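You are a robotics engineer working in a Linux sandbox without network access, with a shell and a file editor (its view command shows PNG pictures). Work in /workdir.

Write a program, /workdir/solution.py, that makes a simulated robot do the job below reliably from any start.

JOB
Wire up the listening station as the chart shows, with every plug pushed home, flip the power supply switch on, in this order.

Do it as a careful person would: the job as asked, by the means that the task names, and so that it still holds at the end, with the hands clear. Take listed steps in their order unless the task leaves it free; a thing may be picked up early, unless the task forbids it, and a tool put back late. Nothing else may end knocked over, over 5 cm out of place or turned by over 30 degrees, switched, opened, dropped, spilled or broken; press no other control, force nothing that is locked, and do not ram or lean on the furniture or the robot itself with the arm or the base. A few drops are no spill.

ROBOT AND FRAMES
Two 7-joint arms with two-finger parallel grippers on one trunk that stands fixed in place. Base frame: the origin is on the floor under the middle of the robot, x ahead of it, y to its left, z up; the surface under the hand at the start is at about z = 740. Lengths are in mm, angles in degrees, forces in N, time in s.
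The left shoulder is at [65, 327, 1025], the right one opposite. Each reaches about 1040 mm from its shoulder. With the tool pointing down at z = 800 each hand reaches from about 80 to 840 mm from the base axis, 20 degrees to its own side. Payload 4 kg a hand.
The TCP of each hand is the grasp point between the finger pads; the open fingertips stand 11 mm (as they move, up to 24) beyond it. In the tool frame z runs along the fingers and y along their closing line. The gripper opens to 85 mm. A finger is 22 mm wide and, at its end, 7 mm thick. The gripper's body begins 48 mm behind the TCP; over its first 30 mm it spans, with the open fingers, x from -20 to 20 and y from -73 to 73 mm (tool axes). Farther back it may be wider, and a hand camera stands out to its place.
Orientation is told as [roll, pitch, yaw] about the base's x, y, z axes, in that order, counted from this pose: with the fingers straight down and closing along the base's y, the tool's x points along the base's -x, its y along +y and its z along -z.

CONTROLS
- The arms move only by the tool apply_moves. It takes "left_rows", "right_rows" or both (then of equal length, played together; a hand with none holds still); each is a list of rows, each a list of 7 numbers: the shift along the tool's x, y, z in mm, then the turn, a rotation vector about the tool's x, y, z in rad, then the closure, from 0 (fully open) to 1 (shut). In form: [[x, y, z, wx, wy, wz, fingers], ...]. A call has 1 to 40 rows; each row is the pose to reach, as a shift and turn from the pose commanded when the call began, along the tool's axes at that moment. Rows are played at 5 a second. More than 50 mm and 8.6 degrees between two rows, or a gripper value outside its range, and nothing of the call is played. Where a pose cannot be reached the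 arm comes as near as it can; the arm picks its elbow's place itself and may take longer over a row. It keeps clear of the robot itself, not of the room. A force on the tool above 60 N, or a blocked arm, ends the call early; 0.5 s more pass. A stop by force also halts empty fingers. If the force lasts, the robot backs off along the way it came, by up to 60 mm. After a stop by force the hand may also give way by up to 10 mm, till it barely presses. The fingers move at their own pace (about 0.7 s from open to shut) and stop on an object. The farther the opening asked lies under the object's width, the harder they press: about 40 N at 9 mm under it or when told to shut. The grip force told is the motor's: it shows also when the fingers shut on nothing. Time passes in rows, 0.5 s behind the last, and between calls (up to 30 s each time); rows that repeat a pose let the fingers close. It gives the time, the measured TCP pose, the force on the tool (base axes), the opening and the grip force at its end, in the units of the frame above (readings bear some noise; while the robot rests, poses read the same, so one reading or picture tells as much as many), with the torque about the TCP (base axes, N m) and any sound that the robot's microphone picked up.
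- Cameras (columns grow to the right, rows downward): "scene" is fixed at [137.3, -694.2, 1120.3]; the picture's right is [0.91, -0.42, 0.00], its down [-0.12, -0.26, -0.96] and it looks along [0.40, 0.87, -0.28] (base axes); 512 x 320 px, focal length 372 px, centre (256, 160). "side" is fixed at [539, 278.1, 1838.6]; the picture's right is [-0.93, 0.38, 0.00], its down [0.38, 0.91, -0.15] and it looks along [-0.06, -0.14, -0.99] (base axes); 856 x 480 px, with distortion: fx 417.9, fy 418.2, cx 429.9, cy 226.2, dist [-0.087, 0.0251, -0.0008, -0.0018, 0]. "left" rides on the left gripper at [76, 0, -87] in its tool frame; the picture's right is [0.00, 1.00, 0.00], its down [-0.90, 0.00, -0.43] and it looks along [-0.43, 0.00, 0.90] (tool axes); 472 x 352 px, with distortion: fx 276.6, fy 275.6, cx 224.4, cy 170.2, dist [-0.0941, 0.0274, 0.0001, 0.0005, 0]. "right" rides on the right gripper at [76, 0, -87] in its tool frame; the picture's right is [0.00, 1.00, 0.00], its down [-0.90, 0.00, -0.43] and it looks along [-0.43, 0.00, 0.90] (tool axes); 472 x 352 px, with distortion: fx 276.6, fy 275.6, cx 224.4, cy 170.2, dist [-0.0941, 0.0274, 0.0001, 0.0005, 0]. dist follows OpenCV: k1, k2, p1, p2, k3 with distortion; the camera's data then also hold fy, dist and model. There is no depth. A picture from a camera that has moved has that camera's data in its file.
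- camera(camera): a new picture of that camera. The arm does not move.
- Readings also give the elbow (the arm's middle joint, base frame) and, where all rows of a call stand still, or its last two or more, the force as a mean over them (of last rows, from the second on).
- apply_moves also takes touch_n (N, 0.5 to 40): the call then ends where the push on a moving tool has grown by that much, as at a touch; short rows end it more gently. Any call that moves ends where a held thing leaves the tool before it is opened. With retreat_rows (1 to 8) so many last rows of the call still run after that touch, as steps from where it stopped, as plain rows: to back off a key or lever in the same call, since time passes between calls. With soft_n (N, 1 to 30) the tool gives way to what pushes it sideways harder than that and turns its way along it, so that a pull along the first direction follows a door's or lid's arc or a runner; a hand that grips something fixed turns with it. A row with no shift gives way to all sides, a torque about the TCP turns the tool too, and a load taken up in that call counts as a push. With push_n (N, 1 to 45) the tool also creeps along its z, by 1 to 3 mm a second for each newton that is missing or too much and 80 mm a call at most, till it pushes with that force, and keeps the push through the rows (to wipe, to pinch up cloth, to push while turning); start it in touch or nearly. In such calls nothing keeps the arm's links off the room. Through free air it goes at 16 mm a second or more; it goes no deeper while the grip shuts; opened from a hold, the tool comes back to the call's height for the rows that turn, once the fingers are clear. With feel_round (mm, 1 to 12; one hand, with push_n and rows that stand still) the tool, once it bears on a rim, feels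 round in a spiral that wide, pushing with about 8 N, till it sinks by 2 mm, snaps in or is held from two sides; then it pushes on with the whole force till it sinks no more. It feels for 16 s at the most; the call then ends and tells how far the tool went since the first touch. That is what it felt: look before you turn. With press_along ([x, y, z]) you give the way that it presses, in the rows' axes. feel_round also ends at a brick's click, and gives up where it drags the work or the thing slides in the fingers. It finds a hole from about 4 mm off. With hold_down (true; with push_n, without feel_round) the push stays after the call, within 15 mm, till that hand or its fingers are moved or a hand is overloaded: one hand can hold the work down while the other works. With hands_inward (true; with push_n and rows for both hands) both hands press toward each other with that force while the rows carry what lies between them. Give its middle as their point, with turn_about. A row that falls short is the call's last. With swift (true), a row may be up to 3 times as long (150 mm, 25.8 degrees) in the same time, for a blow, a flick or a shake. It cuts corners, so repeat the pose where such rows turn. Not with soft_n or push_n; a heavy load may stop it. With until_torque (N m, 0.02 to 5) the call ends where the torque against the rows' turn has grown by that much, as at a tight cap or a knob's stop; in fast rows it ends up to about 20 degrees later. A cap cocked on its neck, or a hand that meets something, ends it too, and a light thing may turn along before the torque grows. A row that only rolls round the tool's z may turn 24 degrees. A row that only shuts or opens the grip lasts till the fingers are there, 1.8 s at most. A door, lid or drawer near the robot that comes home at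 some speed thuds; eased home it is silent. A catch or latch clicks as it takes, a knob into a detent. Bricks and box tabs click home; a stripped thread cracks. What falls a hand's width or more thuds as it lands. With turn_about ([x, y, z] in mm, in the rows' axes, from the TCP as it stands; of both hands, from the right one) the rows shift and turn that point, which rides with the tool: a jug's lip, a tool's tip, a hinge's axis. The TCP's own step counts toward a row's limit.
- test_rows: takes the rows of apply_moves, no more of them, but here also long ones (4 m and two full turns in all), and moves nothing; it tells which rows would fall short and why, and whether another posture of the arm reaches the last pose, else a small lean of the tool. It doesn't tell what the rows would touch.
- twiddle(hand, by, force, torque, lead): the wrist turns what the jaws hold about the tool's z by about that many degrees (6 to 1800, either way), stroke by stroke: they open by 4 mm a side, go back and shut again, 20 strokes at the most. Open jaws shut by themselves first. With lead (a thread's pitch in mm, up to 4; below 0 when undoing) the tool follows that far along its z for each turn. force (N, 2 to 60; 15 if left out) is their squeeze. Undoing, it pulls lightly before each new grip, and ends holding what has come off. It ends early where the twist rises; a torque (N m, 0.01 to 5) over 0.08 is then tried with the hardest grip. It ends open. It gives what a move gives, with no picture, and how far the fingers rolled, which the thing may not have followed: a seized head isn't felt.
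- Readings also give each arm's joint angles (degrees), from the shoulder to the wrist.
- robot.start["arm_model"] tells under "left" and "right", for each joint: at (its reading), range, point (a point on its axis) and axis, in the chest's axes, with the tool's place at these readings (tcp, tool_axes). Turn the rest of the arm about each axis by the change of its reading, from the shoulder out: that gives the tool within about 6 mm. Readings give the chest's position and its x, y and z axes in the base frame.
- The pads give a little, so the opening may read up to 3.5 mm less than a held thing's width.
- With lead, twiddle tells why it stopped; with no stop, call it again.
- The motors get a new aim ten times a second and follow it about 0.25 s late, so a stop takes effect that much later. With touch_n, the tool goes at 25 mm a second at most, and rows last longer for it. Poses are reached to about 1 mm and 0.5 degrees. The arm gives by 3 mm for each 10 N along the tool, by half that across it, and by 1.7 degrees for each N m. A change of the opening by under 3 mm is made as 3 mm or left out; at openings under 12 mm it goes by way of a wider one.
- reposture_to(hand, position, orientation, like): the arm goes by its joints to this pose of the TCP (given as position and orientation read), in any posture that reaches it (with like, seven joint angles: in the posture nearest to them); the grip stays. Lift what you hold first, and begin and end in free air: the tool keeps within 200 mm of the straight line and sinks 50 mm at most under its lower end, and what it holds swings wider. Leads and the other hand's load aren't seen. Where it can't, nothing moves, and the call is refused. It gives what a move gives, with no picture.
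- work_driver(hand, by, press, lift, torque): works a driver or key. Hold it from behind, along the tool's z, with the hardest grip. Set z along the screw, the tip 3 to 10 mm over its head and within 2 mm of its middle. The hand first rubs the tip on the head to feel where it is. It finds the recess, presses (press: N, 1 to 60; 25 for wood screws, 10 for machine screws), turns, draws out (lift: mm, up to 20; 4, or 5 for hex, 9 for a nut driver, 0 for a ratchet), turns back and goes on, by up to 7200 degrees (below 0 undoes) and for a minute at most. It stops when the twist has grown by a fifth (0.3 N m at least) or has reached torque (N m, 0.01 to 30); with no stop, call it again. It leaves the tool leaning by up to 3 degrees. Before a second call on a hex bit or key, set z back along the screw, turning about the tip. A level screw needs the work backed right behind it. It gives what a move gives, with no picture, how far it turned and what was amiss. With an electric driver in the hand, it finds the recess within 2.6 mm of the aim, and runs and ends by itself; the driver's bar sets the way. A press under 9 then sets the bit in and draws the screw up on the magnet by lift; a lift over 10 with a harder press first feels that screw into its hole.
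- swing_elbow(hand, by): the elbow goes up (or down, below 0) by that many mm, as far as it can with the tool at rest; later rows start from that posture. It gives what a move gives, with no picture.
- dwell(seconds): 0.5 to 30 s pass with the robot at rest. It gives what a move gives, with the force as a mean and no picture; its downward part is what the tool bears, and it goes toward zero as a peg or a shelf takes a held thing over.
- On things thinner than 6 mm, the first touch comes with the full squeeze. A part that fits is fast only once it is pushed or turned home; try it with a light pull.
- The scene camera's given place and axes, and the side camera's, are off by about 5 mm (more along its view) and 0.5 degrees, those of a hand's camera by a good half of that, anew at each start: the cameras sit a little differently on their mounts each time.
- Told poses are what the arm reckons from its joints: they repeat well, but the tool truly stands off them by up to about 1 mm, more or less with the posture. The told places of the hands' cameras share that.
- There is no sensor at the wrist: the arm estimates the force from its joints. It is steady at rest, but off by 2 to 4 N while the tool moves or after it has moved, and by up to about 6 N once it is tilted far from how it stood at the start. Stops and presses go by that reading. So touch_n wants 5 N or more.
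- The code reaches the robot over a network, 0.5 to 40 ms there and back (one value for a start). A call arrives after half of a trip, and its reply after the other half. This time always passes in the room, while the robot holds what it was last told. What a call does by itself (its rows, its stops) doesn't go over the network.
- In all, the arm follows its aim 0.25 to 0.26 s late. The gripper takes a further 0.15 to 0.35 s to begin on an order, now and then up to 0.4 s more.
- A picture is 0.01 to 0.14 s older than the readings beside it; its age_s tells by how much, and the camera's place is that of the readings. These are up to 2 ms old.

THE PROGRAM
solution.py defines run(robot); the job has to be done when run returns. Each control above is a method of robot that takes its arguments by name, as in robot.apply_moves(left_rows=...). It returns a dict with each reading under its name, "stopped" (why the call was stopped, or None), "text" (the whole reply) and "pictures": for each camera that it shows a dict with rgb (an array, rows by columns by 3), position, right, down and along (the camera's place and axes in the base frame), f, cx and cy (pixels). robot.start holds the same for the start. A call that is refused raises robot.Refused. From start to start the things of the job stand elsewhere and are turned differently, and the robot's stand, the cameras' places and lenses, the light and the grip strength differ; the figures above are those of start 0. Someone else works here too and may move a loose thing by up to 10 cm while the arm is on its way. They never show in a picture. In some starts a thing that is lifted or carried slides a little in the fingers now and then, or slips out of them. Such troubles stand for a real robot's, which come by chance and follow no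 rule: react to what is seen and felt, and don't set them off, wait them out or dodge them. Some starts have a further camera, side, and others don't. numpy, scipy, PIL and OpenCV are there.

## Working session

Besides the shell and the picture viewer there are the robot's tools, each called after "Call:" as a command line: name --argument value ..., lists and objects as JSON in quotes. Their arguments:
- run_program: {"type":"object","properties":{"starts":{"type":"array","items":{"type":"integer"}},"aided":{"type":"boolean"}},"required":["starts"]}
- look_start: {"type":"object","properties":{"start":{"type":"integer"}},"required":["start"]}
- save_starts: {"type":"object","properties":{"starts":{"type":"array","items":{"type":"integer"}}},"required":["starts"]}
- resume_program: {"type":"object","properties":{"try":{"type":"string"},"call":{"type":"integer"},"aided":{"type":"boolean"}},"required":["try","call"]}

Start 0 reads:
time: 0.0
left_position: [430.3, 332.1, 1144.0]
left_orientation: [0.0, 0.0, 0.1]
left_wrist_force: [0.0, 0.0, 0.0]
left_torque: [0.0, 0.0, 0.0]
left_opening: 85.3
left_grasp_force: 0.0
left_joint angles: [119.2, -26.1, 87.9, 81.8, 26.4, 98.2, 152.5]
left_elbow: [157.0, 481.1, 1405.9]
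right_position: [376.2, -15.0, 1104.4]
right_orientation: [-0.1, -0.1, 0.1]
right_wrist_force: [0.0, 0.0, 0.0]
right_torque: [0.0, 0.0, 0.0]
right_opening: 85.3
right_grasp_force: 0.1
right_joint angles: [44.4, 18.3, -0.6, 73.6, 0.4, 88.0, 135.1]
right_elbow: [158.0, -242.0, 1423.8]
chest position: [0.0, -0.0, 1025.0]
chest axes: [[1.0, 0.0004, 0.0], [-0.0004, 1.0, 0.0], [0.0, 0.0, 1.0]]
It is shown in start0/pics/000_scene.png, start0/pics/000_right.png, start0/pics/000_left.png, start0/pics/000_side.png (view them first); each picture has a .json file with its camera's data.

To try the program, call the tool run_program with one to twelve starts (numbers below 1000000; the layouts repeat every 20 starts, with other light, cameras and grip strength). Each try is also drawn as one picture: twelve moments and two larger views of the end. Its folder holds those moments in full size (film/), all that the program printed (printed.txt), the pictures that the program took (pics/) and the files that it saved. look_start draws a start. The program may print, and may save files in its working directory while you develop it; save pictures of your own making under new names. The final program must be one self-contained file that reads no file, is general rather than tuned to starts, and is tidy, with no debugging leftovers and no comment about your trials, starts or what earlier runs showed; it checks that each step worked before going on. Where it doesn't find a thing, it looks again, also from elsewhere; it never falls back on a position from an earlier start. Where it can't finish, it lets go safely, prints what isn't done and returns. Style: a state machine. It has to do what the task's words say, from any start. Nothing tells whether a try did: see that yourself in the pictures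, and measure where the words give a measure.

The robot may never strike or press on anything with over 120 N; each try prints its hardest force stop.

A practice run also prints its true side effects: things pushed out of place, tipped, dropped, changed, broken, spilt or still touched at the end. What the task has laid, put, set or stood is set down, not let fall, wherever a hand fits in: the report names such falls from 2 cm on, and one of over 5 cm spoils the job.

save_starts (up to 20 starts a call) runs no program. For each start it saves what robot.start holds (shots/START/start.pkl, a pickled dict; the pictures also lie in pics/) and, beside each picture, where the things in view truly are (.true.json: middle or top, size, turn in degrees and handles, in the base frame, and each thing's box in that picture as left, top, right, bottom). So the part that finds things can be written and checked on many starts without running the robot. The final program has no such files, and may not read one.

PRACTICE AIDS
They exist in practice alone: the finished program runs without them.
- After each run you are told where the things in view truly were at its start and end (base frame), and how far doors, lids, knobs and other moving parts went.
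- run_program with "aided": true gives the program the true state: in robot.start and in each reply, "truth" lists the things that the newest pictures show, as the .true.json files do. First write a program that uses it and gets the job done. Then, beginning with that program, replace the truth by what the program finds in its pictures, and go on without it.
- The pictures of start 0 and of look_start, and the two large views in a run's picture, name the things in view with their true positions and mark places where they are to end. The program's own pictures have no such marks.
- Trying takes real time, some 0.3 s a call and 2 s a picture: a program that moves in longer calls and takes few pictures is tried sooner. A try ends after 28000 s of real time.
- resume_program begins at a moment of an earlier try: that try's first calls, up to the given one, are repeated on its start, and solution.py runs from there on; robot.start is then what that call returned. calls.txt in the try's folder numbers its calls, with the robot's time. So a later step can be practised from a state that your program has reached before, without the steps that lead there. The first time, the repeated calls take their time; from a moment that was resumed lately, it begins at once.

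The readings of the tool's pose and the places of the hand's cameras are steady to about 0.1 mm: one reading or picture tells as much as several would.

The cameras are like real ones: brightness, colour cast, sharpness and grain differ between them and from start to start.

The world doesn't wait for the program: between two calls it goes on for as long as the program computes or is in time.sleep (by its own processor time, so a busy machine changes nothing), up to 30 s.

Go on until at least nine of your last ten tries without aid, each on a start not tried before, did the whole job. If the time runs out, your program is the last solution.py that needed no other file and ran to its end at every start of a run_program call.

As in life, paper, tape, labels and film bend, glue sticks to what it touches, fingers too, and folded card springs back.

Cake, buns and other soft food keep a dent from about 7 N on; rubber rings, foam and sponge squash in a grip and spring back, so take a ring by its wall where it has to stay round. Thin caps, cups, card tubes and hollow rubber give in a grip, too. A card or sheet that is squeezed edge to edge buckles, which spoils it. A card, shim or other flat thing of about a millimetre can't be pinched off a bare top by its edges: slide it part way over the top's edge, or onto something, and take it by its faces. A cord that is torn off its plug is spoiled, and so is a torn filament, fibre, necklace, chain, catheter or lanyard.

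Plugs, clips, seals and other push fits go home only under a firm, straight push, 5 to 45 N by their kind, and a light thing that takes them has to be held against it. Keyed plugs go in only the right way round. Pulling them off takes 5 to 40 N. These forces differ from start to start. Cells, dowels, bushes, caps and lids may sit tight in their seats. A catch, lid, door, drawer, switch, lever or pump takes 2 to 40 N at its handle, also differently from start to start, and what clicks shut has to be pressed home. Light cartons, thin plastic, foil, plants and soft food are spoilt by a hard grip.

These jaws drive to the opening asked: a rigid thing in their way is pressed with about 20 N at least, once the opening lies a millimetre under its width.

```bash
cd /workdir; ls -laR . | head -50; cat start0/pics/*.json; nproc; free -g; python3 -c "import cv2, scipy, numpy, sys; print(cv2.__version__, scipy.__version__, numpy.__version__, sys.version)"
```

```text
.:
total 16
drwxr-xr-x  4 agent agent 4096 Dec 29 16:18 .
drwxr-xr-x 22 root  root  4096 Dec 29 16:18 ..
drwxr-xr-x  2 agent agent 4096 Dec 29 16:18 pics
drwxr-xr-x  3 agent agent 4096 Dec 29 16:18 start0

./pics:
total 8
drwxr-xr-x 2 agent agent 4096 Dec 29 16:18 .
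drwxr-xr-x 4 agent agent 4096 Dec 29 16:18 ..

./start0:
total 12
drwxr-xr-x 3 agent agent 4096 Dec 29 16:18 .
drwxr-xr-x 4 agent agent 4096 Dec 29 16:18 ..
drwxr-xr-x 2 agent agent 4096 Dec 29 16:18 pics

./start0/pics:
total 1280
drwxr-xr-x 2 agent agent   4096 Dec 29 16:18 .
drwxr-xr-x 3 agent agent   4096 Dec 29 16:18 ..
-rw-r--r-- 1 agent agent    272 Jan  1  1970 000_left.json
-rw-r--r-- 1 agent agent 234424 Jan  1  1970 000_left.png
-rw-r--r-- 1 agent agent    273 Jan  1  1970 000_right.json
-rw-r--r-- 1 agent agent 245574 Jan  1  1970 000_right.png
-rw-r--r-- 1 agent agent    197 Jan  1  1970 000_scene.json
-rw-r--r-- 1 agent agent 227963 Jan  1  1970 000_scene.png
-rw-r--r-- 1 agent agent    275 Jan  1  1970 000_side.json
-rw-r--r-- 1 agent agent 572361 Jan  1  1970 000_side.png
{"position": [354.3, 331.8, 1230.2], "right": [-0.0014, 1.0, -0.0001], "down": [0.9026, 0.0012, 0.4305], "along": [0.4305, 0.0005, -0.9026], "f": 276.6, "cx": 224.4, "cy": 170.2, "fy": 275.6, "dist": [-0.0941, 0.0274, 0.0001, 0.0005, 0], "model": "radial", "age_s": 0.045}{"position": [300.1, -15.2, 1191.3], "right": [-0.0012, 1.0, -0.0014], "down": [0.9018, 0.0017, 0.4322], "along": [0.4322, -0.0008, -0.9018], "f": 276.6, "cx": 224.4, "cy": 170.2, "fy": 275.6, "dist": [-0.0941, 0.0274, 0.0001, 0.0005, 0], "model": "radial", "age_s": 0.026}{"position": [137.3, -694.2, 1120.3], "right": [0.9092, -0.4163, 0.0], "down": [-0.1181, -0.2579, -0.9589], "along": [0.3992, 0.8719, -0.2837], "f": 372.5, "cx": 256.0, "cy": 160.0, "age_s": 0.062}{"position": [539.0, 278.1, 1838.6], "right": [-0.9252, 0.3796, 0.0], "down": [0.3751, 0.9144, -0.1522], "along": [-0.0578, -0.1408, -0.9883], "f": 417.9, "cx": 429.9, "cy": 226.2, "fy": 418.2, "dist": [-0.087, 0.0251, -0.0008, -0.0018, 0], "model": "radial",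 "age_s": 0.091}2
               total        used        free      shared  buff/cache   available
Mem:               3           0           3           0           0           3
Swap:              0           0           0
4.12.0 1.16.1 2.3.5 3.13.15 (main, Aug  5 2026, 12:25:43) [GCC 15.3.0]
```

View /workdir/start0/pics/000_scene.png

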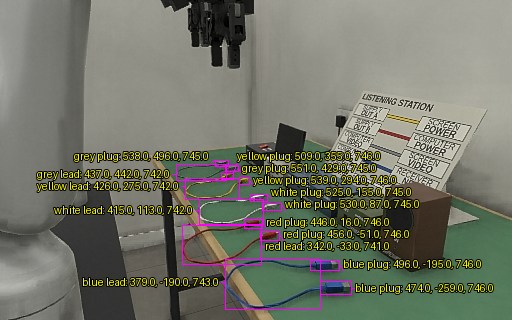

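View /workdir/start0/pics/000_right.png

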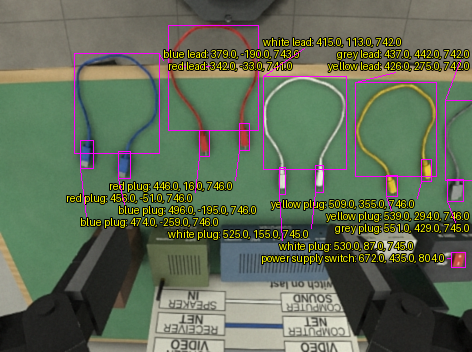

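View /workdir/start0/pics/000_left.png

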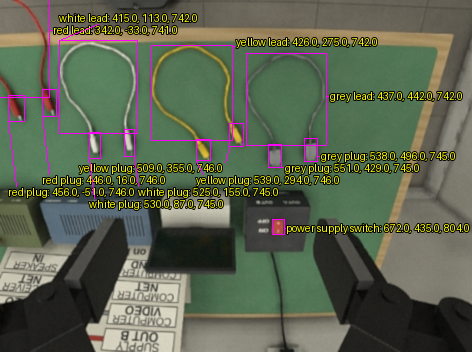

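View /workdir/start0/pics/000_side.png

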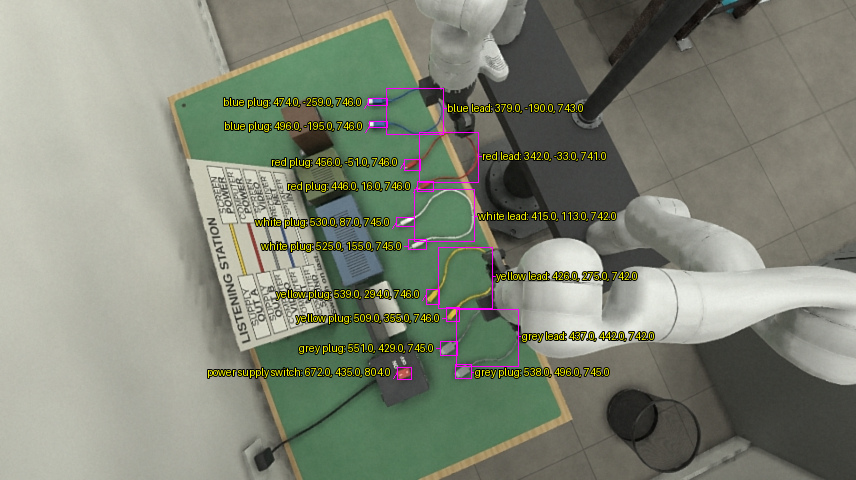

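Call:
save_starts --starts '[0,1,2,3,4,5,6,7,8,9,10,11,12,13,14,15,16,17,18,19]'

```text
shots/0: start.pkl, pics/000_scene.true.json, pics/000_right.true.json, pics/000_left.true.json, pics/000_side.true.json
shots/1: start.pkl, pics/000_scene.true.json, pics/000_right.true.json, pics/000_left.true.json, pics/000_side.true.json
shots/2: start.pkl, pics/000_scene.true.json, pics/000_right.true.json, pics/000_left.true.json, pics/000_side.true.json
shots/3: start.pkl, pics/000_scene.true.json, pics/000_right.true.json, pics/000_left.true.json, pics/000_side.true.json
shots/4: start.pkl, pics/000_scene.true.json, pics/000_right.true.json, pics/000_left.true.json, pics/000_side.true.json
shots/5: start.pkl, pics/000_scene.true.json, pics/000_right.true.json, pics/000_left.true.json, pics/000_side.true.json
shots/6: start.pkl, pics/000_scene.true.json, pics/000_right.true.json, pics/000_left.true.json, pics/000_side.true.json
shots/7: start.pkl, pics/000_scene.true.json, pics/000_right.true.json, pics/000_left.true.json, pics/000_side.true.json
shots/8: start.pkl, pics/000_scene.true.json, pics/000_right.true.json, pics/000_left.true.json, pics/000_side.true.json
shots/9: start.pkl, pics/000_scene.true.json, pics/000_right.true.json, pics/000_left.true.json, pics/000_side.true.json
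shots/10: start.pkl, pics/000_scene.true.json, pics/000_right.true.json, pics/000_left.true.json, pics/000_side.true.json
shots/11: start.pkl, pics/000_scene.true.json, pics/000_right.true.json, pics/000_left.true.json, pics/000_side.true.json
shots/12: start.pkl, pics/000_scene.true.json, pics/000_right.true.json, pics/000_left.true.json, pics/000_side.true.json
shots/13: start.pkl, pics/000_scene.true.json, pics/000_right.true.json, pics/000_left.true.json, pics/000_side.true.json
shots/14: start.pkl, pics/000_scene.true.json, pics/000_right.true.json, pics/000_left.true.json, pics/000_side.true.json
shots/15: start.pkl, pics/000_scene.true.json, pics/000_right.true.json, pics/000_left.true.json, pics/000_side.true.json
shots/16: start.pkl, pics/000_scene.true.json, pics/000_right.true.json, pics/000_left.true.json, pics/000_side.true.json
shots/17: start.pkl, pics/000_scene.true.json, pics/000_right.true.json, pics/000_left.true.json, pics/000_side.true.json
shots/18: start.pkl, pics/000_scene.true.json, pics/000_right.true.json, pics/000_left.true.json, pics/000_side.true.json
shots/19: start.pkl, pics/000_scene.true.json, pics/000_right.true.json, pics/000_left.true.json, pics/000_side.true.json
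```

```bash
cd /workdir; ls -la . shots/0 shots/0/pics; cat shots/0/pics/000_side.true.json; echo; python3 -c "
import pickle
s=pickle.load(open('shots/0/start.pkl','rb'))
for k,v in s.items():
    if k=='pictures':
        for c,p in v.items(): print(c,{a:(b.shape if a=='rgb' else b) for a,b in p.items()})
    else: print(k,v)
"
```

```text
.:
total 20
drwxr-xr-x  5 agent agent 4096 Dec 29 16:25 .
drwxr-xr-x 22 root  root  4096 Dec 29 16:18 ..
drwxr-xr-x  2 agent agent 4096 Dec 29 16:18 pics
drwxr-xr-x 22 agent agent 4096 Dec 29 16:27 shots
drwxr-xr-x  3 agent agent 4096 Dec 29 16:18 start0

shots/0:
total 2676
drwxr-xr-x  3 agent agent    4096 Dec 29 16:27 .
drwxr-xr-x 22 agent agent    4096 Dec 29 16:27 ..
drwxr-xr-x  2 agent agent    4096 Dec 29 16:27 pics
-rw-r--r--  1 agent agent 2726353 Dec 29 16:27 start.pkl

shots/0/pics:
total 1264
drwxr-xr-x 2 agent agent   4096 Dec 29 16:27 .
drwxr-xr-x 3 agent agent   4096 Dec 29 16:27 ..
-rw-r--r-- 1 agent agent    272 Jan  1  1970 000_left.json
-rw-r--r-- 1 agent agent 220564 Jan  1  1970 000_left.png
-rw-r--r-- 1 agent agent   2901 Jan  1  1970 000_left.true.json
-rw-r--r-- 1 agent agent    273 Jan  1  1970 000_right.json
-rw-r--r-- 1 agent agent 233618 Jan  1  1970 000_right.png
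-rw-r--r-- 1 agent agent   2967 Jan  1  1970 000_right.true.json
-rw-r--r-- 1 agent agent    197 Jan  1  1970 000_scene.json
-rw-r--r-- 1 agent agent 219837 Jan  1  1970 000_scene.png
-rw-r--r-- 1 agent agent   2974 Jan  1  1970 000_scene.true.json
-rw-r--r-- 1 agent agent    275 Jan  1  1970 000_side.json
-rw-r--r-- 1 agent agent 571428 Jan  1  1970 000_side.png
-rw-r--r-- 1 agent agent   3001 Jan  1  1970 000_side.true.json
{"time_s": 0.0, "things": [{"name": "yellow lead", "centre": [426.0, 275.0, 742.0], "corners": [[360.0, 290.0, 742.0], [405.0, 214.0, 742.0], [520.0, 284.0, 746.0], [489.0, 345.0, 746.0]], "top_z": 746.0, "box": [438, 247, 492, 308]}, {"name": "yellow plug", "centre": [509.0, 355.0, 746.0], "size": [12.0, 12.0, 48.0], "yaw": -63.0, "tilt": 90, "foot_top_z": [740.0, 752.0], "box": [446, 307, 459, 321]}, {"name": "yellow plug", "centre": [539.0, 294.0, 746.0], "size": [12.0, 12.0, 48.0], "yaw": -63.0, "tilt": 90, "foot_top_z": [740.0, 752.0], "box": [426, 289, 439, 304]}, {"name": "red lead", "centre": [342.0, -33.0, 741.0], "corners": [[285.0, 2.0, 737.0], [305.0, -89.0, 739.0], [434.0, -55.0, 746.0], [424.0, 13.0, 746.0]], "top_z": 746.0, "box": [419, 132, 478, 182]}, {"name": "red plug", "centre": [446.0, 16.0, 746.0], "size": [12.0, 12.0, 48.0], "yaw": -82.0, "tilt": 90, "foot_top_z": [740.0, 752.0], "box": [417, 181, 433, 191]}, {"name": "red plug", "centre": [456.0, -51.0, 746.0], "size": [12.0, 12.0, 48.0], "yaw": -82.0, "tilt": 90, "foot_top_z": [740.0, 752.0], "box": [404, 159, 420, 170]}, {"name": "grey lead", "centre": [437.0, 442.0, 742.0], "corners": [[374.0, 465.0, 742.0], [419.0, 373.0, 742.0], [530.0, 425.0, 745.0], [517.0, 492.0, 745.0]], "top_z": 745.0, "box": [456, 309, 518, 366]}, {"name": "grey plug", "centre": [538.0, 496.0, 745.0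], "size": [21.0, 11.0, 47.0], "yaw": -79.0, "tilt": 90, "foot_top_z": [740.0, 751.0], "box": [455, 364, 471, 378]}, {"name": "grey plug", "centre": [551.0, 429.0, 745.0], "size": [21.0, 11.0, 47.0], "yaw": -79.0, "tilt": 90, "foot_top_z": [740.0, 751.0], "box": [440, 341, 457, 355]}, {"name": "blue lead", "centre": [379.0, -190.0, 743.0], "corners": [[337.0, -139.0, 742.0], [330.0, -241.0, 742.0], [452.0, -251.0, 746.0], [474.0, -187.0, 746.0]], "top_z": 746.0, "box": [386, 88, 443, 134]}, {"name": "blue plug", "centre": [496.0, -195.0, 746.0], "size": [15.0, 13.0, 51.0], "yaw": -109.0, "tilt": 90, "foot_top_z": [740.0, 753.0], "box": [369, 121, 387, 127]}, {"name": "blue plug", "centre": [474.0, -259.0, 746.0], "size": [15.0, 13.0, 51.0], "yaw": -109.0, "tilt": 90, "foot_top_z": [740.0, 753.0], "box": [368, 98, 387, 105]}, {"name": "white lead", "centre": [415.0, 113.0, 742.0], "corners": [[373.0, 168.0, 742.0], [374.0, 60.0, 742.0], [506.0, 85.0, 745.0], [501.0, 153.0, 745.0]], "top_z": 745.0, "box": [414, 189, 474, 241]}, {"name": "white plug", "centre": [525.0, 155.0, 745.0], "size": [11.0, 11.0, 52.0], "yaw": -86.0, "tilt": 90, "foot_top_z": [740.0, 751.0], "box": [408, 239, 426, 249]}, {"name": "white plug", "centre": [530.0, 87.0, 745.0], "size": [11.0, 11.0, 52.0], "yaw": -86.0, "tilt": 90, "foot_top_z": [740.0, 751.0], "box": [396, 217, 414, 226]}, {"name": "power supply switch", "centre": [672.0, 435.0, 804.0], "handles": [[672.0, 435.0, 808.0]], "moves": "turns", "axis": [0.0, 1.0, 0.0], "pivot": [673.0, 435.0, 802.0], "now": -12.0, "shut_open": [-12.0, 12.0], "box": [397, 367, 411, 379]}]}
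stopped None
text time: 0.0
left_position: [430.3, 332.1, 1144.0]
left_orientation: [0.0, 0.0, 0.1]
left_wrist_force: [0.0, 0.0, 0.0]
left_torque: [0.0, 0.0, 0.0]
left_opening: 85.3
left_grasp_force: 0.0
left_joint angles: [119.2, -26.1, 87.9, 81.8, 26.4, 98.2, 152.5]
left_elbow: [157.0, 481.1, 1405.9]
right_position: [376.2, -15.0, 1104.4]
right_orientation: [-0.1, -0.1, 0.1]
right_wrist_force: [0.0, 0.0, 0.0]
right_torque: [0.0, 0.0, 0.0]
right_opening: 85.3
right_grasp_force: 0.1
right_joint angles: [44.4, 18.3, -0.6, 73.6, 0.4, 88.0, 135.1]
right_elbow: [158.0, -242.0, 1423.8]
chest position: [0.0, -0.0, 1025.0]
chest axes: [[1.0, 0.0004, 0.0], [-0.0004, 1.0, 0.0], [0.0, 0.0, 1.0]]
time 0.0
left_position [430.3, 332.1, 1144.0]
left_orientation [0.0, 0.0, 0.1]
left_wrist_force [0.0, 0.0, 0.0]
left_torque [0.0, 0.0, 0.0]
left_opening 85.3
left_grasp_force 0.0
left_joint angles [119.2, -26.1, 87.9, 81.8, 26.4, 98.2, 152.5]
left_elbow [157.0, 481.1, 1405.9]
right_position [376.2, -15.0, 1104.4]
right_orientation [-0.1, -0.1, 0.1]
right_wrist_force [0.0, 0.0, 0.0]
right_torque [0.0, 0.0, 0.0]
right_opening 85.3
right_grasp_force 0.1
right_joint angles [44.4, 18.3, -0.6, 73.6, 0.4, 88.0, 135.1]
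right_elbow [158.0, -242.0, 1423.8]
chest position [0.0, -0.0, 1025.0]
chest axes [[1.0, 0.0004, 0.0], [-0.0004, 1.0, 0.0], [0.0, 0.0, 1.0]]
scene {'position': array([ 137.3, -694.2, 1120.3]), 'right': array([ 0.9092, -0.4163,  0.    ]), 'down': array([-0.1181, -0.2579, -0.9589]), 'along': array([ 0.3992,  0.8719, -0.2837]), 'f': 372.5, 'cx': 256.0, 'cy': 160.0, 'age_s': 0.062, 'rgb': (320, 512, 3)}
right {'position': array([ 300.1,  -15.2, 1191.3]), 'right': array([-0.0012,  1.    , -0.0014]), 'down': array([0.9018, 0.0017, 0.4322]), 'along': array([ 4.322e-01, -8.000e-04, -9.018e-01]), 'f': 276.6, 'cx': 224.4, 'cy': 170.2, 'fy': 275.6, 'dist': array([-0.0941,  0.0274,  0.0001,  0.0005,  0.    ]), 'model': 'radial', 'age_s': 0.026, 'rgb': (352, 472, 3)}
left {'position': array([ 354.3,  331.8, 1230.2]), 'right': array([-1.4e-03,  1.0e+00, -1.0e-04]), 'down': array([0.9026, 0.0012, 0.4305]), 'along': array([ 4.305e-01,  5.000e-04, -9.026e-01]), 'f': 276.6, 'cx': 224.4, 'cy': 170.2, 'fy': 275.6, 'dist': array([-0.0941,  0.0274,  0.0001,  0.0005,  0.    ]), 'model': 'radial', 'age_s': 0.045, 'rgb': (352, 472, 3)}
side {'position': array([ 539. ,  278.1, 1838.6]), 'right': array([-0.9252,  0.3796,  0.    ]), 'down': array([ 0.3751,  0.9144, -0.1522]), 'along': array([-0.0578, -0.1408, -0.9883]), 'f': 417.9, 'cx': 429.9, 'cy': 226.2, 'fy': 418.2, 'dist': array([-0.087 ,  0.0251, -0.0008, -0.0018,  0.    ]), 'model': 'radial', 'age_s': 0.091, 'rgb': (480, 856, 3)}
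arm_model {'left': {'at': [119.18, -26.08, 87.86, 81.84, 26.37, 98.22, 152.45], 'range': [[-175.0, 175.0], [-126.0, 126.0], [-175.0, 175.0], [2.0, 145.0], [-175.0, 175.0], [-117.0, 117.0], [-175.0, 175.0]], 'point': [[60.0, 330.0, -128.4], [64.7, 327.4, 0.0], [115.4, 405.0, 189.0], [157.4, 480.9, 380.7], [337.4, 380.8, 413.5], [430.3, 332.2, 428.7], [430.4, 332.1, 261.2]], 'axis': [[0.0, 0.0, -1.0], [0.8731, -0.4876, 0.0], [0.2143, 0.3838, 0.8982], [0.4702, 0.7655, -0.4393], [0.8779, -0.4568, 0.1437], [0.4616, 0.8871, 0.0003], [0.0007, 0.0, -1.0]], 'slides': [False, False, False, False, False, False, False], 'tcp': [430.5, 332.1, 119.2], 'tool_axes': [[-1.0, -0.0011, -0.0007], [-0.0011, 1.0, 0.0], [0.0007, 0.0, -1.0]]}, 'right': {'at': [44.36, 18.27, -0.65, 73.63, 0.35, 88.05, 135.07], 'range': [[-175.0, 175.0], [-126.0, 126.0], [-175.0, 175.0], [2.0, 145.0], [-175.0, 175.0], [-117.0, 117.0], [-175.0, 175.0]], 'point': [[60.0, -330.0, -128.4], [63.8, -333.8, 0.0], [115.4, -292.3, 199.8], [158.0, -241.7, 399.6], [300.8, -89.9, 392.7], [375.6, -14.9, 389.2], [375.9, -15.0, 221.8]], 'axis': [[0.0, 0.0, 1.0], [-0.6992, 0.7149, 0.0], [-0.2241, -0.2191, -0.9496], [-0.7068, 0.7074, 0.0036], [-0.7069, -0.7065, 0.0331], [-0.707, 0.7072, -0.0026], [-0.0025, 0.0011, 1.0]], 'slides': [False, False, False, False, False, False, False], 'tcp': [376.2, -15.2, 79.7], 'tool_axes': [[-1.0, -0.0011, -0.0025], [-0.0011, 1.0, -0.0011], [0.0025, -0.0011, -1.0]]}}
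```

```bash
mkdir -p /workdir/dev && cd /workdir && cat > dev/mont.py <<'EOF'
import sys, os
from PIL import Image, ImageDraw
def mont(files, out, cols, scale=1.0, labels=None, crop=None):
    ims=[]
    for i,f in enumerate(files):
        im = Image.open(f).convert('RGB') if isinstance(f,str) else Image.fromarray(f)
        if crop: im=im.crop(crop)
        if scale!=1: im=im.resize((int(im.width*scale),int(im.height*scale)),Image.LANCZOS)
        d=ImageDraw.Draw(im); d.text((3,3),str(labels[i]) if labels else (f[-28:] if isinstance(f,str) else str(i)),fill=(255,255,0))
        ims.append(im)
    w=max(i.width for i in ims); h=max(i.height for i in ims)
    rows=(len(ims)+cols-1)//cols
    M=Image.new('RGB',(w*cols,h*rows))
    for i,im in enumerate(ims): M.paste(im,((i%cols)*w,(i//cols)*h))
    M.save(out)
if __name__=='__main__':
    mont(sys.argv[4:],sys.argv[1],int(sys.argv[2]),float(sys.argv[3]))
EOF
python3 dev/mont.py dev/m_scene_a.png 3 1.25 shots/{0,1,2,3,4,5,6,7,8}/pics/000_scene.png
python3 dev/mont.py dev/m_scene_b.png 3 1.25 shots/{9,10,11,12,13,14,15,16,17,18,19}/pics/000_scene.png
python3 dev/mont.py dev/m_side_a.png 3 0.75 shots/{0,1,2,3,4,5,6,7,8,9,10,11}/pics/000_side.png
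python3 dev/mont.py dev/m_right_a.png 4 1 shots/{0,1,2,3,4,5,6,7,8,9,10,11}/pics/000_right.png

```

```text
(no output)
```

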